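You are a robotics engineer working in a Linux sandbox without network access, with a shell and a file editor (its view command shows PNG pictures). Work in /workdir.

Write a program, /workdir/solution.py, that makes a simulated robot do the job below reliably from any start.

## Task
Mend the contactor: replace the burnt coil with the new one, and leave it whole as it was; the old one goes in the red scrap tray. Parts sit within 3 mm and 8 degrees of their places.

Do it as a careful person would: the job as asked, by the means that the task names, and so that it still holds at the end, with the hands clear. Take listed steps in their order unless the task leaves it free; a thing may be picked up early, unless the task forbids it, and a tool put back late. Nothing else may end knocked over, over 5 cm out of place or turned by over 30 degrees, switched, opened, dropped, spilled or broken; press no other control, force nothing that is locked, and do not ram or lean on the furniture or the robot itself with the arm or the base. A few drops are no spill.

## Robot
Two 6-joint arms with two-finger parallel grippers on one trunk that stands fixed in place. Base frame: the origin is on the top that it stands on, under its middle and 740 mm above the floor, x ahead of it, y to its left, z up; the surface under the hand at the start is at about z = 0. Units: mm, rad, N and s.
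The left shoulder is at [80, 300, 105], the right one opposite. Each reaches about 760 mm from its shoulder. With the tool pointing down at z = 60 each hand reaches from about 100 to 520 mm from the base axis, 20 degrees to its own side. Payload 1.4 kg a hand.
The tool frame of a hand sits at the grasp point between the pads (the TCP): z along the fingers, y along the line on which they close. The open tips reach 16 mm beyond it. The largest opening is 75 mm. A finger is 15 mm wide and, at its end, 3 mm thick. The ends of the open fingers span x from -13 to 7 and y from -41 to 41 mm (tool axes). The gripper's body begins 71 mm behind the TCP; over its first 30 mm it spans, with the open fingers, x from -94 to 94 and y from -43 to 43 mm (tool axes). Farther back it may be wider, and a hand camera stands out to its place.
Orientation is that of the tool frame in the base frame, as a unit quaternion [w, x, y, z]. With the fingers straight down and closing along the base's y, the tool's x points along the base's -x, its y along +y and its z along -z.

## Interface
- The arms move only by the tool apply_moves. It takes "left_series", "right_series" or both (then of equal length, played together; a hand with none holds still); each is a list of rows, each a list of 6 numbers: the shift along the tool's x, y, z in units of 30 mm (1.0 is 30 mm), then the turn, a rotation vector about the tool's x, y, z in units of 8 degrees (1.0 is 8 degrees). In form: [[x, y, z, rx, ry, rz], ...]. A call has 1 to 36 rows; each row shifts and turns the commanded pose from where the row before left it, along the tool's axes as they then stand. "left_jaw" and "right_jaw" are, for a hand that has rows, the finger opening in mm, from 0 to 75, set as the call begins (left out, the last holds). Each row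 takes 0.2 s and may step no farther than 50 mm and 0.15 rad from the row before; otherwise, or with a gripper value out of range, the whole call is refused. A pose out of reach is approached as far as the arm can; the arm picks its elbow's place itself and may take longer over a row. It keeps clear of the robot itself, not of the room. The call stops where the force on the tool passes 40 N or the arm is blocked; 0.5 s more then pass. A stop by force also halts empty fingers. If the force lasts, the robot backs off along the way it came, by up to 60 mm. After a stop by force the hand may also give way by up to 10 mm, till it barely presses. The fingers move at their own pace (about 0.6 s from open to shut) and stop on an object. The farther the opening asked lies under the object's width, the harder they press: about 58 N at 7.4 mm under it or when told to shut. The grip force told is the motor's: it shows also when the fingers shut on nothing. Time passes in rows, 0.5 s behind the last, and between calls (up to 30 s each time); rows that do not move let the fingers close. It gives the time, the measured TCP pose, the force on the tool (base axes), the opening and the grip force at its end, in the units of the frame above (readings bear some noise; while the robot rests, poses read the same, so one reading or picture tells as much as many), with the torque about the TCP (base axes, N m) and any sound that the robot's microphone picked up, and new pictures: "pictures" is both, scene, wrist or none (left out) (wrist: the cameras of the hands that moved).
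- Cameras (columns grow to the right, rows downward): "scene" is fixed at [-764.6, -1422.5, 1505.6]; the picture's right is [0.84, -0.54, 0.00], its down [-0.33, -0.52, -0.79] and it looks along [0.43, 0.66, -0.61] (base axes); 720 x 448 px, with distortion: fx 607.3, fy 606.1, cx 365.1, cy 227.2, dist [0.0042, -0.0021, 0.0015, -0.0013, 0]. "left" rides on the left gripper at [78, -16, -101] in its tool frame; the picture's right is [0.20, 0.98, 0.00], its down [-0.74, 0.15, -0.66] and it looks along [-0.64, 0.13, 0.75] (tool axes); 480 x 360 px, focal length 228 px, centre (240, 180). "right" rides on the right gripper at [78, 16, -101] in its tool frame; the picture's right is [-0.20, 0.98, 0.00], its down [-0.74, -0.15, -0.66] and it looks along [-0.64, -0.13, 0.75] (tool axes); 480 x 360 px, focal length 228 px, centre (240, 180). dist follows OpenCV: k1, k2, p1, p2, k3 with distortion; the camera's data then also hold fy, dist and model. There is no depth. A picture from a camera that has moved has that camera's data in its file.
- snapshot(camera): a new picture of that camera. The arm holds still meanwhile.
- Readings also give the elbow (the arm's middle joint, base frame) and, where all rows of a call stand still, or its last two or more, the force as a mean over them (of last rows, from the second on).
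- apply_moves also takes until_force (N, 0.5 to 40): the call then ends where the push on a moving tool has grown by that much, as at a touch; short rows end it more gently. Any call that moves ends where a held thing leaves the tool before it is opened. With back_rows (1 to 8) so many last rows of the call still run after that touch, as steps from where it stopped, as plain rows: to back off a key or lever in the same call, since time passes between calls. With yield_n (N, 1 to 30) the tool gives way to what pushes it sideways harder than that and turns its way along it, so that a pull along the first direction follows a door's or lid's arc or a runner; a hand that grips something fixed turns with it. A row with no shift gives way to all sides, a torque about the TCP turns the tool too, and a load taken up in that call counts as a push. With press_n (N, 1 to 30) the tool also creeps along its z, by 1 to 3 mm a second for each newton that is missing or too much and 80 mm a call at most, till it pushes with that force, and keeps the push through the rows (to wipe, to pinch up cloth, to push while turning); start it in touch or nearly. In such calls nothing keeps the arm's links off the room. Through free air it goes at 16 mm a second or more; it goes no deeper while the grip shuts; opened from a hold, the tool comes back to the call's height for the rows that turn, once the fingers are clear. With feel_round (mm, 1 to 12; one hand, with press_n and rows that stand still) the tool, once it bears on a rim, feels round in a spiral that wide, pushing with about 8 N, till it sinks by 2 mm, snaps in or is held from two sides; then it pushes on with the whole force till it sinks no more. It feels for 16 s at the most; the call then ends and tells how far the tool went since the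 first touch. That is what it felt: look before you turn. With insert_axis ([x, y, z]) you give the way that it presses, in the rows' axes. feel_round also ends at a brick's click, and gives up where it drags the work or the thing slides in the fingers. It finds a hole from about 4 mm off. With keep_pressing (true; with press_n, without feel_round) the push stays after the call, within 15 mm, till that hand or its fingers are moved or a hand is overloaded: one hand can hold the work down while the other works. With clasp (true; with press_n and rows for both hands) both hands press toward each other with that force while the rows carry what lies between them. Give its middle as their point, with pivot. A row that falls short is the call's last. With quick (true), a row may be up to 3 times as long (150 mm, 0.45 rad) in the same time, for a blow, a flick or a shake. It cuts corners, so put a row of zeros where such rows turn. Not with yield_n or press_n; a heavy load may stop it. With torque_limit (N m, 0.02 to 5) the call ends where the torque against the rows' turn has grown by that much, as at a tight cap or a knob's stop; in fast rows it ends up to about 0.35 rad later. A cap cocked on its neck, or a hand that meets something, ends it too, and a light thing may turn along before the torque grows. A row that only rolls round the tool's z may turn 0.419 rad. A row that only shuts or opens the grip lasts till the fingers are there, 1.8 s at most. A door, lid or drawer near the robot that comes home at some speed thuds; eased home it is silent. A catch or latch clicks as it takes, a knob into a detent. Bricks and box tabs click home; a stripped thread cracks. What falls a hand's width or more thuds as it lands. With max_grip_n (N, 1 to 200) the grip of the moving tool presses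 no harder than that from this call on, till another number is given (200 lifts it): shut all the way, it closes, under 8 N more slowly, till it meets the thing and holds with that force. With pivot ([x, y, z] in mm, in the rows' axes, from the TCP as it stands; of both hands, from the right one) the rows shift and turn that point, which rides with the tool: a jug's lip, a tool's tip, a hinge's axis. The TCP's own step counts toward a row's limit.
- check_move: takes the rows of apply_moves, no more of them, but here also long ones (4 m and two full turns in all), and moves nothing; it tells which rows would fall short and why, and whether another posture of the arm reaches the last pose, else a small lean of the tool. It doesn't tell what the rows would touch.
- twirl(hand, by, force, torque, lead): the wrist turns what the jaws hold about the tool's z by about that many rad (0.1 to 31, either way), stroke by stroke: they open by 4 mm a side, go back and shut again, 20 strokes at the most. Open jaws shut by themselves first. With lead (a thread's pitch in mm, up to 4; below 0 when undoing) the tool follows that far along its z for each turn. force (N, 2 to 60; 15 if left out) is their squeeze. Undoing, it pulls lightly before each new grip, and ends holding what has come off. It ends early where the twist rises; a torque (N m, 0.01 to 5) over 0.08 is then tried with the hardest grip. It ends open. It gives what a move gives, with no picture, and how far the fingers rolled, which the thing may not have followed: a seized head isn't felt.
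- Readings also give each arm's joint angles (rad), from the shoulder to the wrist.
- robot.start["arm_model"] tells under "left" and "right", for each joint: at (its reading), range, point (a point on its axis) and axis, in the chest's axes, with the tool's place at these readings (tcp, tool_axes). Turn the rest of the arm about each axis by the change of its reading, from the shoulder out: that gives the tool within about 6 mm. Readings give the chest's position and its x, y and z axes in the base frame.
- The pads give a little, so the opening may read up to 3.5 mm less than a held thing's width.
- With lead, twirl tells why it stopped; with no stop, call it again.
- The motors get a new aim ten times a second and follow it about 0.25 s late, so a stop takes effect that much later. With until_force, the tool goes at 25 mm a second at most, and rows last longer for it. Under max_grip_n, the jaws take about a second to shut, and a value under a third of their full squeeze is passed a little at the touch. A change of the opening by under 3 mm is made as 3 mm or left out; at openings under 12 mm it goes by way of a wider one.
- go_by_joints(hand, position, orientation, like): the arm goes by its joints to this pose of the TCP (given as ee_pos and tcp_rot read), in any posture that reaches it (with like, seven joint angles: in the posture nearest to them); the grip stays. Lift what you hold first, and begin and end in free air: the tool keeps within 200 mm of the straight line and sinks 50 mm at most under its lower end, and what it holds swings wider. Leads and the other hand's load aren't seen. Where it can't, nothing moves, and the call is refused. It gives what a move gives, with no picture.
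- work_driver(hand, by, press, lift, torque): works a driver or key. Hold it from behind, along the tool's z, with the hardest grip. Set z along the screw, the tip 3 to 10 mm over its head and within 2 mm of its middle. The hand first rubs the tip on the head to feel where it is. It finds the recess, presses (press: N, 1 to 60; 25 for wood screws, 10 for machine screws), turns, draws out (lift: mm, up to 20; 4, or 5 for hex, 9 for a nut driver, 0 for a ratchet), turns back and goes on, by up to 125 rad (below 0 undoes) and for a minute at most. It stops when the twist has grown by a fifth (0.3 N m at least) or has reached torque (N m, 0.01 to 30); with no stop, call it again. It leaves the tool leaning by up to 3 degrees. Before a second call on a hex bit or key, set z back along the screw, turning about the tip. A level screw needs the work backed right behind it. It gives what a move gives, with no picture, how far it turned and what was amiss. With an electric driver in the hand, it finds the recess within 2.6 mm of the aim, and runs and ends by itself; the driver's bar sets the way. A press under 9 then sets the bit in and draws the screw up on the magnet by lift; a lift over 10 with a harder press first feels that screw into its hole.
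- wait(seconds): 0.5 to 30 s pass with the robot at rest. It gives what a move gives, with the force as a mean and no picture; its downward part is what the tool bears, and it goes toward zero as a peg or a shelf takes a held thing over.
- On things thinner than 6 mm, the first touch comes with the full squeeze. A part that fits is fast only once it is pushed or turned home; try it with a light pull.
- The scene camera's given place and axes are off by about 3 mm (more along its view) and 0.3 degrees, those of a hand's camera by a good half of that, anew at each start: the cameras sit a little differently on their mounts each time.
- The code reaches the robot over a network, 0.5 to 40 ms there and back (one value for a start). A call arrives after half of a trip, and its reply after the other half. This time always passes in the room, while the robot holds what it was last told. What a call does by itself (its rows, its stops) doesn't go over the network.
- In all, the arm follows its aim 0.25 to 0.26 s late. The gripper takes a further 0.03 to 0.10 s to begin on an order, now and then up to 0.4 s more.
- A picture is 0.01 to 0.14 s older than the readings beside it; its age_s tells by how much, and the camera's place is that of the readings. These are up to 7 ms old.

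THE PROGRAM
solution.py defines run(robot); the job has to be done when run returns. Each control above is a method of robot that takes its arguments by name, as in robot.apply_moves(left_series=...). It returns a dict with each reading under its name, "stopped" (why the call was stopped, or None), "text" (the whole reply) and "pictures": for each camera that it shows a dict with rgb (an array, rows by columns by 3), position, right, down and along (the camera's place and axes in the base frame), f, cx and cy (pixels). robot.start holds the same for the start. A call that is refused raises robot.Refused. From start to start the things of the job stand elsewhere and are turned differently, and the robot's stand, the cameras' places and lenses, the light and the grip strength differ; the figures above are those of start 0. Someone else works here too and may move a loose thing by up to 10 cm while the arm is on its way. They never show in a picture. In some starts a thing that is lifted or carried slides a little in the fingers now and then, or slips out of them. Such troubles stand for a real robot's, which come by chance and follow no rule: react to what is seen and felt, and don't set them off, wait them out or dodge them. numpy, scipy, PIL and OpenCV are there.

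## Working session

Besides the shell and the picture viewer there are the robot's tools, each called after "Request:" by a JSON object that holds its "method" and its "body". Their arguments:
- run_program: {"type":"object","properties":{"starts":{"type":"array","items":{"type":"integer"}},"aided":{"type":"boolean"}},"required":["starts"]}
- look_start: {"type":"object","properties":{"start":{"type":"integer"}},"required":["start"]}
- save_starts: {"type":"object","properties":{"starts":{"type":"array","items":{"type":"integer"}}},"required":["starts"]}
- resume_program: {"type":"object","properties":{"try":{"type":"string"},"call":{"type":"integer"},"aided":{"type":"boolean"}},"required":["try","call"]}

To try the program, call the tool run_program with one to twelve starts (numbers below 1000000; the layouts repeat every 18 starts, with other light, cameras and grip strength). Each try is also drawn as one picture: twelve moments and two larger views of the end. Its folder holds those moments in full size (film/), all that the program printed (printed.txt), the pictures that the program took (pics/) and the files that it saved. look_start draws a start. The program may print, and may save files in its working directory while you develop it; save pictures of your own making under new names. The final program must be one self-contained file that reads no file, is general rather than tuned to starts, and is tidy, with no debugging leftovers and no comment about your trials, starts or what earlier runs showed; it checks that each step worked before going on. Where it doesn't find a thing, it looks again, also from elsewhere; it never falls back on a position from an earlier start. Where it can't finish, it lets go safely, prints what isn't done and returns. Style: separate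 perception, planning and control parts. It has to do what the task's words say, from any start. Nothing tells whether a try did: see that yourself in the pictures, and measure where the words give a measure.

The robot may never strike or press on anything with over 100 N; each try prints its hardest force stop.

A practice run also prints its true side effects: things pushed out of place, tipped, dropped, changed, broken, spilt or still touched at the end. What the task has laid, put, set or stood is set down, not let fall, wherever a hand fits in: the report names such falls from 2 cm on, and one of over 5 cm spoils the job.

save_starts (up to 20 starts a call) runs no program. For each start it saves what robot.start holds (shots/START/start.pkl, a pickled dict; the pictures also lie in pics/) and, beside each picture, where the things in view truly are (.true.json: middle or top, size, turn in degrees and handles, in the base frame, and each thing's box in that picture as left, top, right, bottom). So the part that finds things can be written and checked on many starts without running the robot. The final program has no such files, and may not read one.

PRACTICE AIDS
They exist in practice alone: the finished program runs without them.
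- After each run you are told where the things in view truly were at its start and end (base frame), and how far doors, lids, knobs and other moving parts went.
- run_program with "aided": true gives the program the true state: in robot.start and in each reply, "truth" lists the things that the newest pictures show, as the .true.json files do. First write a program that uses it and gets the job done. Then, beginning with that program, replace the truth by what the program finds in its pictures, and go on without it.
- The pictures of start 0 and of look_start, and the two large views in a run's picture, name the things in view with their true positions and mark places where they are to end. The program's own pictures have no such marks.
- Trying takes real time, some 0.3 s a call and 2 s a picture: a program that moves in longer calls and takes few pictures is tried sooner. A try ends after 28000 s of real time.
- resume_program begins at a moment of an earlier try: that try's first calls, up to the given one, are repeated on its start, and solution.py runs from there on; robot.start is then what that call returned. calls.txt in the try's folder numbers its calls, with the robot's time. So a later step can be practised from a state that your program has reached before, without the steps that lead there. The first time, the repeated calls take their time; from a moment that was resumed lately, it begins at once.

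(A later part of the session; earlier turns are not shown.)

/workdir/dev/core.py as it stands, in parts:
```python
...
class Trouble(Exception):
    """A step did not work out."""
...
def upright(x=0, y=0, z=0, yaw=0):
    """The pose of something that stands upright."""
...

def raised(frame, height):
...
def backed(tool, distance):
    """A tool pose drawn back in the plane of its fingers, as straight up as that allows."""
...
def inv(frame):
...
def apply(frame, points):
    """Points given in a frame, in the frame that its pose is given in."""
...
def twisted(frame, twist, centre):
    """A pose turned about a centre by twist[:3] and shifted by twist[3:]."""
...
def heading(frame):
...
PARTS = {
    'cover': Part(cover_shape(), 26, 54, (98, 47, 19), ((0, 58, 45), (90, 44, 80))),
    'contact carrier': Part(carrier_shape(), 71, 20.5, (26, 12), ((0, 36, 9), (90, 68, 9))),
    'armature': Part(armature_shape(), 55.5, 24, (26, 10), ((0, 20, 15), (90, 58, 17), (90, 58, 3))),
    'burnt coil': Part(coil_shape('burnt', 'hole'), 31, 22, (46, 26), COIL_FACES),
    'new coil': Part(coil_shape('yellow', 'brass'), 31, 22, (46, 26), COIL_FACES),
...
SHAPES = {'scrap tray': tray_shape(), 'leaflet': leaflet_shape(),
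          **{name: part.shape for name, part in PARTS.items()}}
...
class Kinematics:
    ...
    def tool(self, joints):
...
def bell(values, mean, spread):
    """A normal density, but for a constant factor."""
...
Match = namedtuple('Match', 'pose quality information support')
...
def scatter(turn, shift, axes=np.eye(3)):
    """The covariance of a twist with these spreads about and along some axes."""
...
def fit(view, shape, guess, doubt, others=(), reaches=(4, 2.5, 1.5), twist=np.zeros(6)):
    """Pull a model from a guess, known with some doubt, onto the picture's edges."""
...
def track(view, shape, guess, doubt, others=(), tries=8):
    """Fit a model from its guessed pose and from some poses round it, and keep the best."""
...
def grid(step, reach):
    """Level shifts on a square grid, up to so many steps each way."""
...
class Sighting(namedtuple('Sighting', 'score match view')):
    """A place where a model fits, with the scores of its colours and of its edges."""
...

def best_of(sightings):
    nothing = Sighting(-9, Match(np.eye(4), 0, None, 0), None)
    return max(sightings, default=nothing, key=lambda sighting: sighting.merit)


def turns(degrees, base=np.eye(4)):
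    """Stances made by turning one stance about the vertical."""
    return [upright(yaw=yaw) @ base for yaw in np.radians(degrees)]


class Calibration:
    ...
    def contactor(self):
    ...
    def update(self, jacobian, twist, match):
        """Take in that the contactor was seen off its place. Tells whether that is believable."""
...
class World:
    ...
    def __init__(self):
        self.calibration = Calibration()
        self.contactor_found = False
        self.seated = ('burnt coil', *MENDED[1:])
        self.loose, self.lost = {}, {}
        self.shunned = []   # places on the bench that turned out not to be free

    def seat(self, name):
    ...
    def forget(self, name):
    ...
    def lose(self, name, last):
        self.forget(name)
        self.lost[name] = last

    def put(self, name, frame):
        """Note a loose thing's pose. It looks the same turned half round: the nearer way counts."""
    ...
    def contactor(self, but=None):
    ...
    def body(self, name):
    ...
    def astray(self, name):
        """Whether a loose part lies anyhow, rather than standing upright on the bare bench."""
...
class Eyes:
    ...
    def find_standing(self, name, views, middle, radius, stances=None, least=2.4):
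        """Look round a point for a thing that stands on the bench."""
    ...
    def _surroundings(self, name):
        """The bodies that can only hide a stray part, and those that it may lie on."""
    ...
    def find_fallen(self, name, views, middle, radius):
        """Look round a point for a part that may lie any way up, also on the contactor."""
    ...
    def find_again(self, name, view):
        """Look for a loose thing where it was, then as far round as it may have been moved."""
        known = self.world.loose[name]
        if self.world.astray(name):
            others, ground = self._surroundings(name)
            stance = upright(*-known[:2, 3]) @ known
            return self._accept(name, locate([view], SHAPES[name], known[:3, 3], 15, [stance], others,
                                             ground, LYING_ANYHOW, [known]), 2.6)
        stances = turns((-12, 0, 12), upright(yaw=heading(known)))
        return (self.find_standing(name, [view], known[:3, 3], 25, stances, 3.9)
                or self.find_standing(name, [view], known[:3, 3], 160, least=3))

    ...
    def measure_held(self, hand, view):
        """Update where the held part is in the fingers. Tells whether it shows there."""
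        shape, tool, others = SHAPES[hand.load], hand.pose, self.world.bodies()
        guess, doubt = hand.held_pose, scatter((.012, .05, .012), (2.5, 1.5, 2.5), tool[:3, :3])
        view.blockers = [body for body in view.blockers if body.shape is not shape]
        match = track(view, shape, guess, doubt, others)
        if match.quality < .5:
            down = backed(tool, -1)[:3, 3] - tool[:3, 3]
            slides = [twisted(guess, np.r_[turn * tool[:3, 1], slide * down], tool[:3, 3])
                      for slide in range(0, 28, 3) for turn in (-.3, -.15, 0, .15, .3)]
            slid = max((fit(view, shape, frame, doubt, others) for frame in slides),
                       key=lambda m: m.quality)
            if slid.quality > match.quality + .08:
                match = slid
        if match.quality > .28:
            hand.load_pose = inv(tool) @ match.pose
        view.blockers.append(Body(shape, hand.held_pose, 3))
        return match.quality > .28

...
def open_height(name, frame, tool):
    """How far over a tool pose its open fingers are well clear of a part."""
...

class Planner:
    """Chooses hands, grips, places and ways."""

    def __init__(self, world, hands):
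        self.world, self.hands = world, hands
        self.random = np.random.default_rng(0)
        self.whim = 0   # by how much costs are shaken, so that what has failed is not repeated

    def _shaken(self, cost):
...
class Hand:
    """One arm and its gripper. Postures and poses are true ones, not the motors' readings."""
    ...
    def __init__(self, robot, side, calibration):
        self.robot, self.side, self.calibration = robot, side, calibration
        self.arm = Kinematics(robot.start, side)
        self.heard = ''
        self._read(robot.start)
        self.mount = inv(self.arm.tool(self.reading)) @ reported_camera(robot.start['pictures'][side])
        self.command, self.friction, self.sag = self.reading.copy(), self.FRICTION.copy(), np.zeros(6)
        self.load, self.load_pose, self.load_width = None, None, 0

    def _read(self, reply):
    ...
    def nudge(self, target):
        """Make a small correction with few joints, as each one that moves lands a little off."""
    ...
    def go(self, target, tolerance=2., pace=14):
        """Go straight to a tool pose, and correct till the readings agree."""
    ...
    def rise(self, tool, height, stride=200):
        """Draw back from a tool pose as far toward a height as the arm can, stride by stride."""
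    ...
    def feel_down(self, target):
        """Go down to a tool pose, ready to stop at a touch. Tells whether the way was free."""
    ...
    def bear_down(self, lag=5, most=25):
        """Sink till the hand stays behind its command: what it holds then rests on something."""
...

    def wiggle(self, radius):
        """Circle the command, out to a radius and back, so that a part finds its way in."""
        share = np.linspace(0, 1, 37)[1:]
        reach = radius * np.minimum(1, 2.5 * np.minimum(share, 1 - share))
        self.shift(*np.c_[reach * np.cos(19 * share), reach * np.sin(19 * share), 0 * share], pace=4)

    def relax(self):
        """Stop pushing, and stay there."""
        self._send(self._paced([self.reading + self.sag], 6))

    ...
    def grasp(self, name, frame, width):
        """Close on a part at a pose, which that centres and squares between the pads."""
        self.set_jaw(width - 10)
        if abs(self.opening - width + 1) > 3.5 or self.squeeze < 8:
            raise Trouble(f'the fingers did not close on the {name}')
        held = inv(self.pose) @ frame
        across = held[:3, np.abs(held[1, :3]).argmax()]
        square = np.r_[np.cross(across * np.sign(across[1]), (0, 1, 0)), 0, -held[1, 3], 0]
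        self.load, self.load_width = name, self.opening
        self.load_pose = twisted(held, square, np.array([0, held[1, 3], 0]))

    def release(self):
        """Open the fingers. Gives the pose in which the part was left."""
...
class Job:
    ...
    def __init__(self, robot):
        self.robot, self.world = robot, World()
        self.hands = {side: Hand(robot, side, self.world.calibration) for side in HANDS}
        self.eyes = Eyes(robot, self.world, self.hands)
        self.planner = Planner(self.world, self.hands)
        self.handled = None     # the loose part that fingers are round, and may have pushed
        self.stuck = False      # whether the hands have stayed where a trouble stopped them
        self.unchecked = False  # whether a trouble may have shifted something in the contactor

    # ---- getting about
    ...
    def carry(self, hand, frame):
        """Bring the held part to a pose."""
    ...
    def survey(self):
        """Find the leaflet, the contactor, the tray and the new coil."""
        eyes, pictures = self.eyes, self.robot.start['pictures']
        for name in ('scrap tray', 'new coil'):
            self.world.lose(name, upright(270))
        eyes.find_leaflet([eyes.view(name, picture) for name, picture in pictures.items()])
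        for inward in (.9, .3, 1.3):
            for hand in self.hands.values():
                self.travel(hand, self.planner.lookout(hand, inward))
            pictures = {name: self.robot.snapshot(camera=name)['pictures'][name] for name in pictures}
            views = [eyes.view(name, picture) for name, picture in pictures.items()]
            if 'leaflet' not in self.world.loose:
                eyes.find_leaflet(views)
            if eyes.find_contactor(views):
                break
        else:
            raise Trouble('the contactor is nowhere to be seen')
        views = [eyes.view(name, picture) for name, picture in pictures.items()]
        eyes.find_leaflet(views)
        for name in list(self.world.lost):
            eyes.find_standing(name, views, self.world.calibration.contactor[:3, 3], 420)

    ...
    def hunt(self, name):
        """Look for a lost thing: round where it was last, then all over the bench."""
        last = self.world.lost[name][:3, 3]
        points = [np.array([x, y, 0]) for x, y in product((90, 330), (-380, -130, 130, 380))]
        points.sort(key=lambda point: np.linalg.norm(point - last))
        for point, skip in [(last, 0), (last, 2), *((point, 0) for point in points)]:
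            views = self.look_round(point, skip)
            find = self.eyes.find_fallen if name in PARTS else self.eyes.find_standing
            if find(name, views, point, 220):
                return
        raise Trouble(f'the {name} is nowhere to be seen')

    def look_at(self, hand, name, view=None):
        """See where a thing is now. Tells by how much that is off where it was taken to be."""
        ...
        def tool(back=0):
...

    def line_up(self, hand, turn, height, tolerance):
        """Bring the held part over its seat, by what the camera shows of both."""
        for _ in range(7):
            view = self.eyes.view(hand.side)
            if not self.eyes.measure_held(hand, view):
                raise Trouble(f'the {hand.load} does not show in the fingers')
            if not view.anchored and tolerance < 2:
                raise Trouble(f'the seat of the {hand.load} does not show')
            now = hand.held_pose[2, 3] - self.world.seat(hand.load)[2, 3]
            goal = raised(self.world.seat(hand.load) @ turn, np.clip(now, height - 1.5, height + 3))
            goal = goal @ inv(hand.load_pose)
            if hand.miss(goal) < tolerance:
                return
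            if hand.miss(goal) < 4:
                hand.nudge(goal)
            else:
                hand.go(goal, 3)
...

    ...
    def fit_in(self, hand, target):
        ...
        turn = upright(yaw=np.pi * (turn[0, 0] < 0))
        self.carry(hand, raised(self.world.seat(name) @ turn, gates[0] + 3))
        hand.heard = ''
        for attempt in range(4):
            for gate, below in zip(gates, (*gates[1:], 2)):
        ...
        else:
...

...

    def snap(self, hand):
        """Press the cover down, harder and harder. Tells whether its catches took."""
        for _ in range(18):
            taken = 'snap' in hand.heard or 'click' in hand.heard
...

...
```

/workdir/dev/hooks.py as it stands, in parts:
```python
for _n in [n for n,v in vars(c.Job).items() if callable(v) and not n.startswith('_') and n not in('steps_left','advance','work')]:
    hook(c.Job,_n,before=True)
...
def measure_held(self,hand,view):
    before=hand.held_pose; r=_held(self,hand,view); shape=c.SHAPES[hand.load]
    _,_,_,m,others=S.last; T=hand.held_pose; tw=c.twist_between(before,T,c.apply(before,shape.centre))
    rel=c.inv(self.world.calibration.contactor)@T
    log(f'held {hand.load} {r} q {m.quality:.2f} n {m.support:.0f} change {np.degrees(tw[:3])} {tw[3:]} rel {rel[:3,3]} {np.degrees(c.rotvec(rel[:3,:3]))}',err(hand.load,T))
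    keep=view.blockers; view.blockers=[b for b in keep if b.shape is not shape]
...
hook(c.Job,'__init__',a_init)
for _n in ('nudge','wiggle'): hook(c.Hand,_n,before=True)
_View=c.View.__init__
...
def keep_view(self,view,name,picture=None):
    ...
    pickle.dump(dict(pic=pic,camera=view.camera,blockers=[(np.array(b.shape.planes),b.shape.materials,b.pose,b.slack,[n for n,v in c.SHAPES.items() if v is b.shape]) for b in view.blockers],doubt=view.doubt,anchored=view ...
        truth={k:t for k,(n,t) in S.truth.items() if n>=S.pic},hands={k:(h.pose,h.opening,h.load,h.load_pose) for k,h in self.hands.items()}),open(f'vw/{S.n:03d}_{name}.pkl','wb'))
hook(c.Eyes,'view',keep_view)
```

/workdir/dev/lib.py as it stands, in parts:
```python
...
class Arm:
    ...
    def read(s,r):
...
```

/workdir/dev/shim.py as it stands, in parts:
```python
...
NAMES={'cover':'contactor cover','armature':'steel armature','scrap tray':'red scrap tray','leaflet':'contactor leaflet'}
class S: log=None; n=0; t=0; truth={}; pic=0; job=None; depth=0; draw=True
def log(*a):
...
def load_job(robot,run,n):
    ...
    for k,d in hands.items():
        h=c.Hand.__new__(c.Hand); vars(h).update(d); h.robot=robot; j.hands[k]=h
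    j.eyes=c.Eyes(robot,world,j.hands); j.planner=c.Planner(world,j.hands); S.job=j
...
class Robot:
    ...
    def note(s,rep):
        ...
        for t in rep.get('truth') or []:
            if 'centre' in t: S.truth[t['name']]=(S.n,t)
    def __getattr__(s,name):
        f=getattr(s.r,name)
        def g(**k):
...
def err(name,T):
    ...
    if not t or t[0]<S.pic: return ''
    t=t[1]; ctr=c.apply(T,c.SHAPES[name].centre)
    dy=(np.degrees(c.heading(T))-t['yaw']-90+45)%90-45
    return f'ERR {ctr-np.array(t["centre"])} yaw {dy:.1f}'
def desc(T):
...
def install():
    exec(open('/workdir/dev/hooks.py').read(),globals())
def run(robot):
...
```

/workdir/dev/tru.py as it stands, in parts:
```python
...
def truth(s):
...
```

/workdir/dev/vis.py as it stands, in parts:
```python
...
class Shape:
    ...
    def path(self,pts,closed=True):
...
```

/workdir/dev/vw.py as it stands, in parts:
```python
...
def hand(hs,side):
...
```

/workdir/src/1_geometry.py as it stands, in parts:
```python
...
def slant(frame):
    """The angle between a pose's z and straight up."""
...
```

```bash
cd /workdir; cp dev/solution_shim.py solution.py; python - <<'EOF'
def sub(p,a,b,n=1):
    s=open(p).read(); assert s.count(a)>=1,(p,a); assert n!=1 or s.count(a)==1,(p,a,s.count(a)); open(p,'w').write(s.replace(a,b))
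P,L,C,J='src/2_perception.py','src/3_planning.py','src/4_control.py','src/5_job.py'

# ---- held part: the fit starts from where the part was gripped, unless it has clearly slid
sub(P,'''        guess, doubt = hand.held_pose, scatter((.012, .05, .012), (2.5, 1.5, 2.5), tool[:3, :3])
        view.blockers = [body for body in view.blockers if body.shape is not shape]
        match = track(view, shape, guess, doubt, others)
        if match.quality < .5:
            down = backed(tool, -1)[:3, 3] - tool[:3, 3]
            slides = [twisted(guess, np.r_[turn * tool[:3, 1], slide * down], tool[:3, 3])
                      for slide in range(0, 28, 3) for turn in (-.3, -.15, 0, .15, .3)]
            slid = max((fit(view, shape, frame, doubt, others) for frame in slides),
                       key=lambda m: m.quality)
            if slid.quality > match.quality + .08:
                match = slid
        if match.quality > .28:
''','''        firm = scatter((.008, .012, .008), (1.2, 1.2, 1), tool[:3, :3])
        loose = scatter((.012, .05, .012), (2.5, 1.5, 2.5), tool[:3, :3])
        view.blockers = [body for body in view.blockers if body.shape is not shape]
        match = track(view, shape, tool @ hand.gripped_at, firm, others, 4)
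        slides = [track(view, shape, hand.held_pose, loose, others)]
        if slides[0].quality < .5:
            down = backed(tool, -1)[:3, 3] - tool[:3, 3]
            slides += [fit(view, shape, twisted(hand.held_pose, np.r_[turn * tool[:3, 1], slide * down],
                                                tool[:3, 3]), loose, others)
                       for slide in range(0, 28, 3) for turn in (-.3, -.15, 0, .15, .3)]
        slid = max(slides, key=lambda m: m.quality)
        if slid.quality > max(match.quality + .1, .28):
            match, hand.gripped_at = slid, inv(tool) @ slid.pose
        if match.quality > .28:
''')
sub(C,'''        self.load, self.load_pose, self.load_width = None, None, 0
''','''        self.load, self.load_width = None, 0
        self.load_pose = self.gripped_at = None   # in the tool frame: now, and at its last firm hold
''')
sub(C,"self.load_pose = twisted(held, square,","self.load_pose = self.gripped_at = twisted(held, square,")
s=open(C).read(); a=s.index("    def wiggle("); b=s.index("    def relax("); open(C,'w').write(s[:a]+s[b:])

# ---- which way up
sub(P,'''        self.shunned = []   # places''','''        self.tumbled = set()   # things that were lost sight of, and may lie any way up since
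        self.shunned = []      # places''')
sub(P,'''        self.forget(name)
        self.lost[name] = last
''','''        self.forget(name)
        self.lost[name] = last
        self.tumbled |= {name} & set(PARTS)
''')
sub(J,'''        for name in ('scrap tray', 'new coil'):
            self.world.lose(name, upright(270))
''','''        self.world.lost = {name: upright(200) for name in ('scrap tray', 'new coil')}
''')
sub(J,"eyes.find_standing(name, views, self.world.calibration.contactor[:3, 3], 420)",
      "eyes.find_standing(name, views, self.world.calibration.contactor[:3, 3], 420, least=1.5)")
sub(J,"if name in PARTS else self.eyes.find_standing","if name in self.world.tumbled else self.eyes.find_standing")
sub(J,'''        self.handled = None
        self.world.forget(name)
''','''        self.handled = None
        self.world.forget(name)
        self.world.tumbled.discard(name)
''')

# ---- probing for the seat
sub(L,'''class Planner:''','''def likeliest_seat(misses):
    """How far off its seeming place a seat most likely is, given the offsets that missed it.

    The pictures tell least about x, as the camera looks that way."""
    offsets = grid(.5, 12)
    catches = (np.abs(offsets[:, None] - offsets) < 1.2).all(2)
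    odds = bell(offsets, 0, (2.2, 1.1, 1))
    for miss in misses:
        odds *= 1 - .85 * (np.abs(offsets - miss)[:, :2] < 1.2).all(1)
    return offsets[(catches @ odds).argmax()]


class Planner:''')
s=open(J).read(); a=s.index("    def line_up("); b=s.index("    def snap(")
s=s[:a]+'''    def line_up(self, hand, aim, height, tolerance):
        """Bring the held part over a pose in its seat's frame, by what the camera shows of both."""
        for _ in range(7):
            view = self.eyes.view(hand.side)
            if not self.eyes.measure_held(hand, view):
                raise Trouble(f'the {hand.load} does not show in the fingers')
            if not view.anchored and tolerance < 2:
                raise Trouble(f'the seat of the {hand.load} does not show')
            level = np.clip(self.offset(hand)[2], height - 1.5, height + 3)
            goal = raised(self.world.seat(hand.load) @ aim, level) @ inv(hand.load_pose)
            if hand.miss(goal) < tolerance:
                return
            if hand.miss(goal) < 4:
                hand.nudge(goal)
            else:
                hand.go(goal, 3)
            tolerance *= 1.1

    def offset(self, hand):
        """Where the held part is in its seat's frame."""
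        return (inv(self.world.seat(hand.load)) @ hand.held_pose)[:3, 3]

    def sink(self, hand, aim, height):
        """Lower the held part to a height over its seat, or into it. Tells whether it got there."""
        frame = raised(self.world.seat(hand.load) @ aim, max(height, 2))
        free = hand.feel_down(frame @ inv(hand.load_pose))
        if free and height:
            return True
        if not height:
            hand.bear_down()
        self.eyes.measure_held(hand, self.eyes.view(hand.side))
        if self.offset(hand)[2] > height + 3.8:
            return False
        return bool(height) or hand.load != 'cover' or self.snap(hand)

    def fit_in(self, hand, target):
        """Seat the held part in the contactor, and see that it sits there.

        Where it hangs on a rim, it is lifted and tried again a little to one side."""
        name, gates, misses = hand.load, PARTS[hand.load].gates, []
        turn = upright(yaw=np.pi * ((inv(self.world.seat(name)) @ target)[0, 0] < 0))
        self.carry(hand, raised(self.world.seat(name) @ turn, gates[0] + 3))
        for gate, below in zip(gates, (*gates[1:], 0)):
            while True:
                aim = upright(*likeliest_seat(misses)) @ turn
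                self.line_up(hand, aim, gate, 2.5 if gate == gates[0] else .9)
                if self.sink(hand, aim, below):
                    break
                misses.append(self.offset(hand))
                if len(misses) == 14:
                    raise Trouble(f'the {name} does not go into its seat')
                hand.relax()
                hand.go(raised(hand.pose, max(3, gate + 1 - misses[-1][2])), 2.5, 8)
        frame = hand.release()
        self.world.seated += (name,)
        hand.rise(hand.pose, open_height(name, frame, hand.pose))
        self.look_at(hand, name)

'''+s[b:]
s=s.replace('''        """Press the cover down, harder and harder. Tells whether its catches took."""
''','''        """Press the cover down, harder and harder. Tells whether its catches took."""
''')
s=s.replace('''        self.carry(hand, raised(self.world.seat(name) @ turn, gates[0] + 3))
        for gate''','''        self.carry(hand, raised(self.world.seat(name) @ turn, gates[0] + 3))
        hand.heard = ''
        for gate''')
open(J,'w').write(s)

# ---- a tumbled part is judged afresh from each close look
sub(P,'''        if self.world.astray(name):
            others, ground = self._surroundings(name)
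            stance''','''        if name in self.world.tumbled:
            return self.find_fallen(name, [view], known[:3, 3], 20)
        if self.world.astray(name):
            others, ground = self._surroundings(name)
            stance''')

H='dev/hooks.py'
sub(H,"for _n in ('nudge','wiggle')","for _n in ('nudge',)")
sub(H,"not in('steps_left',","not in('steps_left','offset',")
sub(H,"    _,_,_,m,others=S.last; T=hand.held_pose;","    _,_,_,m,others=S.last; T=hand.held_pose; slid='SLID' if hand.gripped_at is not g0 else '';")
sub(H,"before=hand.held_pose; r=","before=hand.held_pose; g0=hand.gripped_at; r=")
sub(H,"log(f'held {hand.load} {r} q","log(f'held {hand.load} {r}{slid} q")
sub(H,"hands={k:(h.pose,","gripped={k:h.gripped_at for k,h in self.hands.items()},C=S.C,hands={k:(h.pose,")
S='dev/shim.py'
sub(S,"class S: log=None;","class S: C=None; log=None;")
sub(S,"            if 'centre' in t: S.truth[t['name']]=(S.n,t)\n","""            if 'centre' in t: S.truth[t['name']]=(S.n,t)
            if 'centre' in t and S.C is None and t['name']=='contactor cover' and abs(t['centre'][2]-70)<1: S.C=c.upright(*t['centre'][:2],0,np.radians(t['yaw']+90))
""")
sub(S,"""    t=t[1]; ctr=c.apply(T,c.SHAPES[name].centre)
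    dy=(np.degrees(c.heading(T))-t['yaw']-90+45)%90-45
    return f'ERR {ctr-np.array(t["centre"])} yaw {dy:.1f}'""",
"""    t=t[1]; true=np.array(t['centre']); yaw=t['yaw']
    if S.C is not None and S.job is not None and S.job.world.contactor_found:
        T=c.inv(S.job.world.calibration.contactor)@T; true=c.apply(c.inv(S.C),true); yaw-=np.degrees(c.heading(S.C))
    ctr=c.apply(T,c.SHAPES[name].centre)
    dy=(np.degrees(c.heading(T))-yaw-90+45)%90-45
    return f'ERR {(ctr-true).round(1)} yaw {dy:.1f}'""")
sub(S,"h=c.Hand.__new__(c.Hand); vars(h).update(d);","h=c.Hand.__new__(c.Hand); h.gripped_at=d['load_pose']; vars(h).update(d);")
EOF
sh dev/build.sh; python - <<'EOF'
import sys,time; sys.path.insert(0,'/workdir/dev')
import core as c, numpy as np
m=[]; t=time.time()
for i in range(14):
    p=c.likeliest_seat(m); m.append(p); print(p[:2],end=' ')
print(time.time()-t)
EOF
grep -n "_accept" src/2_perception.py
```

```text
[0. 0.] [-2.5  0. ] [2.5 0. ] [ 0. -1.] [0.  1.5] [ 2.5 -1. ] [-2.5 -1. ] [-2.5  1.5] [2.5 1.5] [-5.  0.] [5. 0.] [ 0. -2.] [0. 1.] [-3.  -1.5] 0.1948697566986084
569:    def _accept(self, name, sightings, least):
579:        return self._accept(name, locate(
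602:        return self._accept(name, sightings, 3.4)
612:            return self._accept(name, locate([view], SHAPES[name], known[:3, 3], 15, [stance], others,
```

```bash
cd /workdir; cat > dev/ed.py <<'EOF'
G,P,L,C,J=['/workdir/src/'+n for n in ('1_geometry.py','2_perception.py','3_planning.py','4_control.py','5_job.py')]
H='/workdir/dev/hooks.py'
def sub(p,a,b,n=1):
    s=open(p).read(); assert s.count(a)>=1,(p,a); assert n!=1 or s.count(a)==1,(p,a,s.count(a)); open(p,'w').write(s.replace(a,b))
def span(p,a,b,new):
    s=open(p).read(); assert s.count(a)==1,(a,s.count(a)); i=s.index(a); j=s.index(b,i+1) if b else len(s); open(p,'w').write(s[:i]+new+s[j:])
EOF
cd dev; python - <<'EOF'
from ed import *
span(L,"    offsets = grid(.5, 12)\n","\n\nclass Planner",'''    offsets = grid(.5, 12)

    def catches(tries):
        return .9 * np.exp(-((np.reshape(tries, (-1, 1, 3)) - offsets)[..., :2] / 1.3) ** 4).prod(2)

    odds = bell(offsets, 0, (2.2, 1, 1)) * (1 - catches(misses)).prod(0)
    return offsets[(catches(offsets) @ odds).argmax()]
''')
span(P,"def best_of(","\n\ndef turns(",'''def best_of(sightings):
    """The best of some sightings. A thing is likelier to stand upright than to lie."""
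    return max(sightings, default=Sighting(-9, Match(np.eye(4), 0, None, 0), None),
               key=lambda sighting: sighting.merit + .3 * (slant(sighting.match.pose) < .2))
''')
EOF
sh build.sh; python - <<'EOF'
import core as c, numpy as np,time
m=[]; t=time.time()
for i in range(14):
    p=c.likeliest_seat(m); m.append(p); print(p[:2],end=' ')
print(time.time()-t)
EOF
```

```text
[0. 0.] [-2.  0.] [2. 0.] [ 0. -1.] [0.  1.5] [-3.5  0. ] [3.5 0. ] [-2. -1.] [ 2. -1.] [-2.   1.5] [2.  1.5] [-4.5  0. ] [4.5 0. ] [ 0.  -1.5] 0.8541357517242432
```

Request:
{"method": "run_program", "body": {"starts": [0,1,2,4,7,9,11,13,14,15,16,17], "aided": true}}

```text
start 0: the program ran to its end; ended at 182 s after 75 calls; force stops 0; side effects: none; picture: runs/021_start0/film.png
truly, at the start (base frame, mm): new coil middle [80.0, 145.0, 15.0], turned 36.0 degrees; contactor cover middle [300.0, 50.0, 70.0], turned -90.0 degrees; red scrap tray top [320.0, -220.0, 3.0], turned -90.0 degrees; red scrap tray middle [320.0, -220.0, 20.0], turned -90.0 degrees; contactor leaflet middle [512.0, -45.0, 133.0], turned -89.0 degrees; parts box middle [620.0, -420.0, 25.0], turned -96.0 degrees
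truly, at the end (base frame, mm): new coil middle [80.0, 145.0, 15.0], turned 36.0 degrees; contact carrier middle [300.0, 51.0, 91.0], turned -90.0 degrees; contactor cover middle [300.0, 50.0, 71.0], turned -90.0 degrees; red scrap tray top [320.0, -220.0, 3.0], turned -90.0 degrees; red scrap tray middle [320.0, -220.0, 20.0], turned -90.0 degrees
Trouble: the cover slipped out of the fingers.
Trouble: no hand can take the cover to the bench.
Trouble: no hand can take the cover to the bench.
Trouble: no hand can take the cover to the bench.
Trouble: no hand can take the cover to the bench.
Trouble: no hand can take the cover to the bench.
Trouble: no hand can take the cover to the bench.
Trouble: no hand can take the cover to the bench.
Trouble: no hand can take the cover to the bench.
Trouble: no hand can take the cover to the bench.
Trouble: no hand can take the cover to the bench.
Trouble: no hand can take the cover to the bench.
Trouble: no hand can take the cover to the bench.
Trouble: no hand can take the cover to the bench.
Trouble: no hand can take the cover to the bench.
Trouble: no hand can take the cover to the bench.
Not done: contact carrier to the bench; armature to the bench; burnt coil to the scrap tray; new coil to the contactor; armature to the contactor; contact carrier to the contactor; cover to the contactor
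calls 75 time 182 cpu 68

start 1: the program ran to its end; ended at 429 s after 236 calls; force stops 0; side effects: none; picture: runs/021_start1/film.png
truly, at the start (base frame, mm): new coil middle [299.0, 238.0, 15.0], turned -8.0 degrees; contactor cover middle [300.0, 50.0, 70.0], turned -90.0 degrees; red scrap tray top [320.0, -220.0, 3.0], turned -90.0 degrees; red scrap tray middle [320.0, -220.0, 20.0], turned -90.0 degrees; contactor leaflet middle [544.0, 97.0, 133.0], turned -91.0 degrees; parts box middle [620.0, -420.0, 25.0], turned -96.0 degrees
truly, at the end (base frame, mm): new coil middle [299.0, 50.0, 46.0], turned 90.0 degrees; steel armature middle [299.0, 50.0, 67.0], turned -90.0 degrees; contact carrier middle [300.0, 50.0, 91.0], turned -90.0 degrees; contactor cover middle [300.0, 50.0, 70.0], turned -90.0 degrees; burnt coil middle [324.0, -220.0, 18.0], turned 0.0 degrees; red scrap tray top [320.0, -220.0, 3.0], turned -90.0 degrees; red scrap tray middle [320.0, -220.0, 20.0], turned -90.0 degrees; parts box middle [620.0, -420.0, 25.0], turned -96.0 degrees
Done: the new coil is in, the contactor is whole, the burnt coil is in the scrap tray.
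calls 236 time 429 cpu 66

start 2: the program ran to its end; ended at 385 s after 213 calls; force stops 0; side effects: none; picture: runs/021_start2/film.png
truly, at the start (base frame, mm): new coil middle [165.0, 163.0, 15.0], turned 65.0 degrees; contactor cover middle [350.0, 100.0, 70.0], turned -90.0 degrees; red scrap tray top [370.0, -170.0, 3.0], turned -90.0 degrees; red scrap tray middle [370.0, -170.0, 20.0], turned -90.0 degrees; contactor leaflet middle [580.0, 220.0, 133.0], turned -96.0 degrees; parts box middle [670.0, -370.0, 25.0], turned -96.0 degrees
truly, at the end (base frame, mm): contact carrier middle [350.0, 100.0, 91.0], turned -90.0 degrees; contactor cover middle [350.0, 100.0, 70.0], turned -90.0 degrees; burnt coil middle [370.0, -170.0, 18.0], turned -1.0 degrees; red scrap tray top [370.0, -170.0, 3.0], turned -90.0 degrees; red scrap tray middle [370.0, -170.0, 20.0], turned -90.0 degrees; contactor leaflet middle [580.0, 220.0, 133.0], turned -96.0 degrees
Done: the new coil is in, the contactor is whole, the burnt coil is in the scrap tray.
calls 213 time 385 cpu 63

start 4: the program ran to its end; ended at 543 s after 250 calls; force stops 0; side effects: none; picture: runs/021_start4/film.png
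truly, at the start (base frame, mm): new coil middle [272.0, 71.0, 15.0], turned 152.0 degrees; contact carrier middle [250.0, -100.0, 91.0], turned -90.0 degrees; contactor cover middle [250.0, -100.0, 70.0], turned -90.0 degrees; red scrap tray top [270.0, -370.0, 3.0], turned -90.0 degrees; red scrap tray middle [270.0, -370.0, 20.0], turned -90.0 degrees; contactor leaflet middle [497.0, -126.0, 133.0], turned -89.0 degrees; parts box middle [570.0, -570.0, 25.0], turned -96.0 degrees
truly, at the end (base frame, mm): new coil middle [250.0, -100.0, 46.0], turned 91.0 degrees; steel armature middle [217.0, -187.0, 12.0], turned 92.0 degrees; contact carrier middle [305.0, -253.0, 20.0], turned -91.0 degrees; contactor cover middle [385.0, 190.0, 44.0], turned -31.0 degrees; burnt coil middle [266.0, -375.0, 18.0], turned -180.0 degrees; red scrap tray top [270.0, -370.0, 3.0], turned -90.0 degrees; red scrap tray middle [270.0, -370.0, 20.0], turned -90.0 degrees; contactor leaflet middle [497.0, -126.0, 133.0], turned -89.0 degrees; parts box middle [570.0, -570.0, 25.0], turned -96.0 degrees
Trouble: the cover slipped out of the fingers.
Trouble: the cover does not show where it should.
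Trouble: the cover does not show where it should.
Trouble: the armature slipped out of the fingers.
Trouble: no hand can take the armature to the bench.
Trouble: no hand can take the armature to the bench.
Trouble: no hand can take the armature to the bench.
Trouble: no hand can take the armature to the bench.
Trouble: no hand can take the armature to the bench.
Trouble: no hand can take the armature to the bench.
Trouble: no hand can take the armature to the bench.
Trouble: no hand can take the armature to the bench.
Trouble: no hand can take the armature to the bench.
Trouble: no hand can take the armature to the bench.
Trouble: no hand can take the armature to the bench.
Trouble: no hand can take the armature to the bench.
Not done: armature to the contactor; contact carrier to the contactor; cover to the contactor
calls 250 time 543 cpu 155

start 7: the program ran to its end; ended at 282 s after 166 calls; force stops 0; side effects: none; picture: runs/021_start7/film.png
truly, at the start (base frame, mm): new coil middle [20.0, 88.0, 15.0], turned -23.0 degrees; contact carrier middle [200.0, -50.0, 91.0], turned -90.0 degrees; contactor cover middle [200.0, -50.0, 70.0], turned -90.0 degrees; red scrap tray top [220.0, -320.0, 3.0], turned -90.0 degrees; red scrap tray middle [220.0, -320.0, 20.0], turned -90.0 degrees; contactor leaflet middle [461.0, -98.0, 133.0], turned -93.0 degrees; parts box middle [520.0, -520.0, 25.0], turned -96.0 degrees; spray bottle middle [730.0, 50.0, 255.0], turned 90.0 degrees; duct cover middle [820.0, 300.0, 123.0], turned 90.0 degrees
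truly, at the end (base frame, mm): new coil middle [20.0, 88.0, 15.0], turned -23.0 degrees; steel armature middle [348.0, 217.0, 12.0], turned -120.0 degrees; contact carrier middle [259.0, -200.0, 20.0], turned -30.0 degrees; contactor cover middle [230.0, 130.0, 44.0], turned -30.0 degrees; burnt coil middle [219.0, -321.0, 18.0], turned 180.0 degrees; red scrap tray top [220.0, -320.0, 3.0], turned -90.0 degrees; red scrap tray middle [220.0, -320.0, 20.0], turned -90.0 degrees; parts box middle [520.0, -520.0, 25.0], turned -96.0 degrees; contactor leaflet middle [461.0, -98.0, 133.0], turned -93.0 degrees
Trouble: no hand can take the new coil to the contactor.
Trouble: no hand can take the new coil to the contactor.
Trouble: no hand can take the new coil to the contactor.
Trouble: no hand can take the new coil to the contactor.
Trouble: no hand can take the new coil to the contactor.
Trouble: no hand can take the new coil to the contactor.
Trouble: no hand can take the new coil to the contactor.
Trouble: no hand can take the new coil to the contactor.
Trouble: no hand can take the new coil to the contactor.
Trouble: no hand can take the new coil to the contactor.
Trouble: no hand can take the new coil to the contactor.
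Trouble: no hand can take the new coil to the contactor.
Trouble: no hand can take the new coil to the contactor.
Trouble: no hand can take the new coil to the contactor.
Trouble: no hand can take the new coil to the contactor.
Trouble: the left arm cannot go where it should.
Not done: new coil to the contactor; armature to the contactor; contact carrier to the contactor; cover to the contactor
calls 166 time 282 cpu 57

start 9: the program ran to its end; ended at 1071 s after 496 calls; force stops 0; side effects: none; picture: runs/021_start9/film.png
truly, at the start (base frame, mm): new coil middle [295.0, 204.0, 15.0], turned -98.0 degrees; contact carrier middle [300.0, 50.0, 91.0], turned -90.0 degrees; contactor cover middle [300.0, 50.0, 70.0], turned -90.0 degrees; red scrap tray middle [320.0, -220.0, 20.0], turned -90.0 degrees; contactor leaflet middle [543.0, 134.0, 133.0], turned -97.0 degrees; parts box middle [620.0, -420.0, 25.0], turned -96.0 degrees
truly, at the end (base frame, mm): contact carrier middle [300.0, 50.0, 91.0], turned -90.0 degrees; contactor cover middle [300.0, 50.0, 70.0], turned -90.0 degrees; burnt coil middle [319.0, -220.0, 18.0], turned 0.0 degrees; red scrap tray top [320.0, -220.0, 3.0], turned -90.0 degrees; red scrap tray middle [320.0, -220.0, 20.0], turned -90.0 degrees; contactor leaflet middle [543.0, 134.0, 133.0], turned -97.0 degrees; parts box middle [620.0, -420.0, 25.0], turned -96.0 degrees
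Trouble: the armature slipped out of the fingers.
Trouble: the armature does not show where it should.
Trouble: the armature does not show where it should.
Trouble: the armature does not show where it should.
Trouble: the armature does not show where it should.
Trouble: the armature does not show where it should.
Trouble: the armature does not show where it should.
Trouble: the armature does not show where it should.
Trouble: the armature slipped out of the fingers.
Trouble: the armature does not show where it should.
Trouble: the armature slipped out of the fingers.
Done: the new coil is in, the contactor is whole, the burnt coil is in the scrap tray.
calls 496 time 1071 cpu 274

start 11: the program ran to its end; ended at 358 s after 200 calls; force stops 0; side effects: none; picture: runs/021_start11/film.png
truly, at the start (base frame, mm): new coil middle [302.0, 33.0, 15.0], turned 118.0 degrees; contact carrier middle [200.0, -200.0, 91.0], turned -90.0 degrees; contactor cover middle [200.0, -200.0, 70.0], turned -90.0 degrees; red scrap tray top [220.0, -470.0, 3.0], turned -90.0 degrees; contactor leaflet middle [455.0, -173.0, 133.0], turned -91.0 degrees; red scrap tray middle [220.0, -470.0, 20.0], turned -90.0 degrees; parts box middle [520.0, -670.0, 25.0], turned -96.0 degrees; duct cover middle [820.0, 150.0, 123.0], turned 90.0 degrees
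truly, at the end (base frame, mm): new coil middle [200.0, -200.0, 46.0], turned 90.0 degrees; contactor cover middle [200.0, -200.0, 70.0], turned -90.0 degrees; burnt coil middle [224.0, -470.0, 18.0], turned 180.0 degrees; red scrap tray top [220.0, -470.0, 3.0], turned -90.0 degrees; red scrap tray middle [220.0, -470.0, 20.0], turned -90.0 degrees; contactor leaflet middle [455.0, -173.0, 133.0], turned -91.0 degrees; parts box middle [520.0, -670.0, 25.0], turned -96.0 degrees
Done: the new coil is in, the contactor is whole, the burnt coil is in the scrap tray.
calls 200 time 358 cpu 59

start 13: the program ran to its end; ended at 147 s after 70 calls; force stops 0; side effects: none; picture: runs/021_start13/film.png
truly, at the start (base frame, mm): new coil middle [333.0, 207.0, 15.0], turned -149.0 degrees; contact carrier middle [300.0, 50.0, 91.0], turned -90.0 degrees; contactor cover middle [300.0, 50.0, 70.0], turned -90.0 degrees; red scrap tray middle [320.0, -220.0, 20.0], turned -90.0 degrees; contactor leaflet middle [540.0, 126.0, 133.0], turned -100.0 degrees; parts box middle [620.0, -420.0, 25.0], turned -96.0 degrees
truly, at the end (base frame, mm): new coil middle [331.0, 203.0, 15.0], turned -147.0 degrees; steel armature middle [300.0, 50.0, 67.0], turned -90.0 degrees; contact carrier middle [300.0, 50.0, 91.0], turned -90.0 degrees; contactor cover middle [425.0, 374.0, 29.0], turned -88.0 degrees; burnt coil middle [300.0, 50.0, 46.0], turned -90.0 degrees; red scrap tray top [320.0, -220.0, 3.0], turned -90.0 degrees; red scrap tray middle [320.0, -220.0, 20.0], turned -90.0 degrees; contactor leaflet middle [540.0, 126.0, 133.0], turned -100.0 degrees; parts box middle [620.0, -420.0, 25.0], turned -96.0 degrees
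Trouble: the cover slipped out of the fingers.
Trouble: no hand can take the cover to the bench.
Trouble: no hand can take the cover to the bench.
Trouble: no hand can take the cover to the bench.
Trouble: no hand can take the cover to the bench.
Trouble: no hand can take the cover to the bench.
Trouble: no hand can take the cover to the bench.
Trouble: no hand can take the cover to the bench.
Trouble: no hand can take the cover to the bench.
Trouble: no hand can take the cover to the bench.
Trouble: no hand can take the cover to the bench.
Trouble: no hand can take the cover to the bench.
Trouble: no hand can take the cover to the bench.
Trouble: no hand can take the cover to the bench.
Trouble: no hand can take the cover to the bench.
Trouble: no hand can take the cover to the bench.
Not done: contact carrier to the bench; armature to the bench; burnt coil to the scrap tray; new coil to the contactor; armature to the contactor; contact carrier to the contactor; cover to the contactor
calls 70 time 147 cpu 49

start 14: the program ran to its end; ended at 300 s after 265 calls; force stops 0; side effects: none; picture: runs/021_start14/film.png
truly, at the start (base frame, mm): new coil middle [55.0, -72.0, 15.0], turned 133.0 degrees; contact carrier middle [283.0, -71.0, 91.0], turned -45.0 degrees; contactor cover middle [283.0, -71.0, 70.0], turned -45.0 degrees; red scrap tray top [488.0, -247.0, 3.0], turned -45.0 degrees; red scrap tray middle [488.0, -247.0, 20.0], turned -45.0 degrees; contactor leaflet middle [468.0, 84.0, 133.0], turned -44.0 degrees; duct cover middle [474.0, 615.0, 123.0], turned 135.0 degrees; insulated screwdriver middle [799.0, 332.0, 133.0], turned 147.0 degrees
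truly, at the end (base frame, mm): new coil middle [55.0, -72.0, 15.0], turned 133.0 degrees; steel armature middle [344.0, -221.0, 12.0], turned -90.0 degrees; contact carrier middle [193.0, 47.0, 20.0], turned -29.0 degrees; contactor cover middle [318.0, -336.0, 44.0], turned -90.0 degrees; burnt coil middle [488.0, -250.0, 18.0], turned -135.0 degrees; red scrap tray top [488.0, -247.0, 3.0], turned -45.0 degrees; duct cover middle [474.0, 615.0, 123.0], turned 135.0 degrees; red scrap tray middle [488.0, -247.0, 20.0], turned -45.0 degrees; spray bottle middle [587.0, 375.0, 255.0], turned 135.0 degrees; contactor leaflet middle [468.0, 84.0, 133.0], turned -44.0 degrees
Trouble: no hand can take the new coil to the contactor.
Trouble: no hand can take the new coil to the contactor.
Trouble: no hand can take the new coil to the contactor.
Trouble: no hand can take the new coil to the contactor.
Trouble: no hand can take the new coil to the contactor.
Trouble: no hand can take the new coil to the contactor.
Trouble: no hand can take the new coil to the contactor.
Trouble: no hand can take the new coil to the contactor.
Trouble: no hand can take the new coil to the contactor.
Trouble: no hand can take the new coil to the contactor.
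Trouble: no hand can take the new coil to the contactor.
Trouble: no hand can take the new coil to the contactor.
Trouble: no hand can take the new coil to the contactor.
Trouble: no hand can take the new coil to the contactor.
Trouble: no hand can take the new coil to the contactor.
Trouble: no hand can take the new coil to the contactor.
Not done: new coil to the contactor; armature to the contactor; contact carrier to the contactor; cover to the contactor
calls 265 time 300 cpu 88

start 15: the program ran to its end; ended at 412 s after 213 calls; force stops 0; side effects: none; picture: runs/021_start15/film.png
truly, at the start (base frame, mm): new coil middle [134.0, -40.0, 15.0], turned 139.0 degrees; contactor cover middle [200.0, -200.0, 70.0], turned -90.0 degrees; red scrap tray top [220.0, -470.0, 3.0], turned -90.0 degrees; contactor leaflet middle [432.0, -140.0, 133.0], turned -94.0 degrees; red scrap tray middle [220.0, -470.0, 20.0], turned -90.0 degrees; parts box middle [520.0, -670.0, 25.0], turned -96.0 degrees; duct cover middle [820.0, 150.0, 123.0], turned 90.0 degrees
truly, at the end (base frame, mm): new coil middle [200.0, -200.0, 46.0], turned 90.0 degrees; steel armature middle [197.0, -199.0, 73.0], turned -91.0 degrees; contact carrier middle [221.0, 108.0, 20.0], turned -30.0 degrees; contactor cover middle [386.0, -469.0, 44.0], turned -120.0 degrees; burnt coil middle [219.0, -474.0, 18.0], turned 180.0 degrees; red scrap tray top [220.0, -470.0, 3.0], turned -90.0 degrees; red scrap tray middle [220.0, -470.0, 20.0], turned -90.0 degrees; contactor leaflet middle [432.0, -140.0, 133.0], turned -94.0 degrees; parts box middle [520.0, -670.0, 25.0], turned -96.0 degrees
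Trouble: the armature slipped out of the fingers.
Trouble: the armature does not show where it should.
Trouble: no hand can take the armature to the bench.
Trouble: no hand can take the armature to the bench.
Trouble: no hand can take the armature to the bench.
Trouble: no hand can take the armature to the bench.
Trouble: no hand can take the armature to the bench.
Trouble: no hand can take the armature to the bench.
Trouble: no hand can take the armature to the bench.
Trouble: no hand can take the armature to the bench.
Trouble: no hand can take the armature to the bench.
Trouble: no hand can take the armature to the bench.
Trouble: no hand can take the armature to the bench.
Trouble: no hand can take the armature to the bench.
Trouble: no hand can take the armature to the bench.
Trouble: no hand can take the armature to the bench.
Not done: armature to the contactor; contact carrier to the contactor; cover to the contactor
calls 213 time 412 cpu 94

start 16: the program ran to its end; ended at 394 s after 211 calls; force stops 0; side effects: none; picture: runs/021_start16/film.png
truly, at the start (base frame, mm): new coil middle [161.0, 55.0, 15.0], turned -120.0 degrees; contact carrier middle [200.0, -100.0, 91.0], turned -90.0 degrees; contactor cover middle [200.0, -100.0, 70.0], turned -90.0 degrees; red scrap tray top [220.0, -370.0, 3.0], turned -90.0 degrees; red scrap tray middle [220.0, -370.0, 20.0], turned -90.0 degrees; contactor leaflet middle [461.0, -54.0, 133.0], turned -93.0 degrees; parts box middle [520.0, -570.0, 25.0], turned -96.0 degrees; duct cover middle [820.0, 250.0, 123.0], turned 90.0 degrees
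truly, at the end (base frame, mm): new coil middle [199.0, -99.0, 46.0], turned 90.0 degrees; steel armature middle [199.0, -99.0, 67.0], turned -90.0 degrees; contact carrier middle [199.0, -99.0, 91.0], turned -90.0 degrees; contactor cover middle [200.0, -100.0, 70.0], turned -90.0 degrees; burnt coil middle [225.0, -367.0, 18.0], turned 0.0 degrees; red scrap tray top [220.0, -370.0, 3.0], turned -90.0 degrees; red scrap tray middle [220.0, -370.0, 20.0], turned -90.0 degrees; parts box middle [520.0, -570.0, 25.0], turned -96.0 degrees; contactor leaflet middle [461.0, -54.0, 133.0], turned -93.0 degrees
Done: the new coil is in, the contactor is whole, the burnt coil is in the scrap tray.
calls 211 time 394 cpu 65

start 17: the program ran to its end; ended at 353 s after 183 calls; force stops 0; side effects: none; picture: runs/021_start17/film.png
truly, at the start (base frame, mm): new coil middle [109.0, 67.0, 15.0], turned 179.0 degrees; contact carrier middle [212.0, -71.0, 91.0], turned -45.0 degrees; contactor cover middle [212.0, -71.0, 70.0], turned -45.0 degrees; red scrap tray top [417.0, -247.0, 3.0], turned -45.0 degrees; red scrap tray middle [417.0, -247.0, 20.0], turned -45.0 degrees; spray bottle middle [516.0, 375.0, 255.0], turned 135.0 degrees; contactor leaflet middle [448.0, 49.0, 133.0], turned -46.0 degrees; spray bottle trigger middle [542.0, 349.0, 345.0], turned to -0.0 degrees (shut 0.0, open 20.0); duct cover middle [403.0, 615.0, 123.0], turned 135.0 degrees; parts box middle [771.0, -177.0, 25.0], turned -51.0 degrees
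truly, at the end (base frame, mm): new coil middle [212.0, -71.0, 46.0], turned 135.0 degrees; steel armature middle [180.0, 223.0, 10.0], turned 136.0 degrees; contact carrier middle [332.0, -157.0, 20.0], turned -60.0 degrees; contactor cover middle [278.0, -360.0, 44.0], turned -119.0 degrees; burnt coil middle [423.0, -243.0, 18.0], turned -135.0 degrees; red scrap tray top [417.0, -247.0, 3.0], turned -45.0 degrees; duct cover middle [403.0, 615.0, 123.0], turned 135.0 degrees; red scrap tray middle [417.0, -247.0, 20.0], turned -45.0 degrees; spray bottle middle [516.0, 375.0, 255.0], turned 135.0 degrees; spray bottle trigger middle [542.0, 349.0, 345.0], turned to -0.0 degrees (shut 0.0, open 20.0)
truly, parts that move: spray bottle trigger turns from 0 (shut) to 20 (open) degrees: -0 at the start, -0 to -0 on the way, -0 at the end
Trouble: the armature slipped out of the fingers.
Trouble: no hand can take the armature to the bench.
Trouble: no hand can take the armature to the bench.
Trouble: no hand can take the armature to the bench.
Trouble: no hand can take the armature to the bench.
Trouble: no hand can take the armature to the bench.
Trouble: no hand can take the armature to the bench.
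Trouble: no hand can take the armature to the bench.
Trouble: no hand can take the armature to the bench.
Trouble: no hand can take the armature to the bench.
Trouble: no hand can take the armature to the bench.
Trouble: no hand can take the armature to the bench.
Trouble: no hand can take the armature to the bench.
Trouble: no hand can take the armature to the bench.
Trouble: no hand can take the armature to the bench.
Trouble: no hand can take the armature to the bench.
Not done: armature to the contactor; contact carrier to the contactor; cover to the contactor
calls 183 time 353 cpu 55
```

```bash
cd /workdir; cat > dev/ar <<'EOF'
#!/bin/sh
# ar run [k] [before] [after] [width]: the log round the k-th trouble
d=$(ls -d /workdir/runs/$1* | head -1)
n=$(grep TROUBLE $d/log.txt | sed -n ${2:-1}p | sed -E 's/^\[ *([0-9]+).*/\1/')
/workdir/dev/lg $1 $((n-${3:-3})) $((n+${4:-14})) ${5:-190} | grep -v -E "> (rise|feel_down|bear_down|feasible|carry|release|grasp|take|bring|back_off|approach)| view |50 None"
EOF
chmod +x dev/ar; for s in 0 13 17; do echo == $s; dev/ar 021_start$s/ 1 2 14; done
```

```text
== 0
== 13
== 17grep: /workdir/runs/021_start0/calls.txt/log.txt: Not a directory
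awk: fatal: cannot open file `/workdir/runs/021_start0/calls.txt/log.txt' for reading: Not a directory
grep: /workdir/runs/021_start13/calls.txt/log.txt: Not a directory
awk: fatal: cannot open file `/workdir/runs/021_start13/calls.txt/log.txt' for reading: Not a directory
grep: /workdir/runs/021_start17/calls.txt/log.txt: Not a directory
awk: fatal: cannot open file `/workdir/runs/021_start17/calls.txt/log.txt' for reading: Not a directory
```

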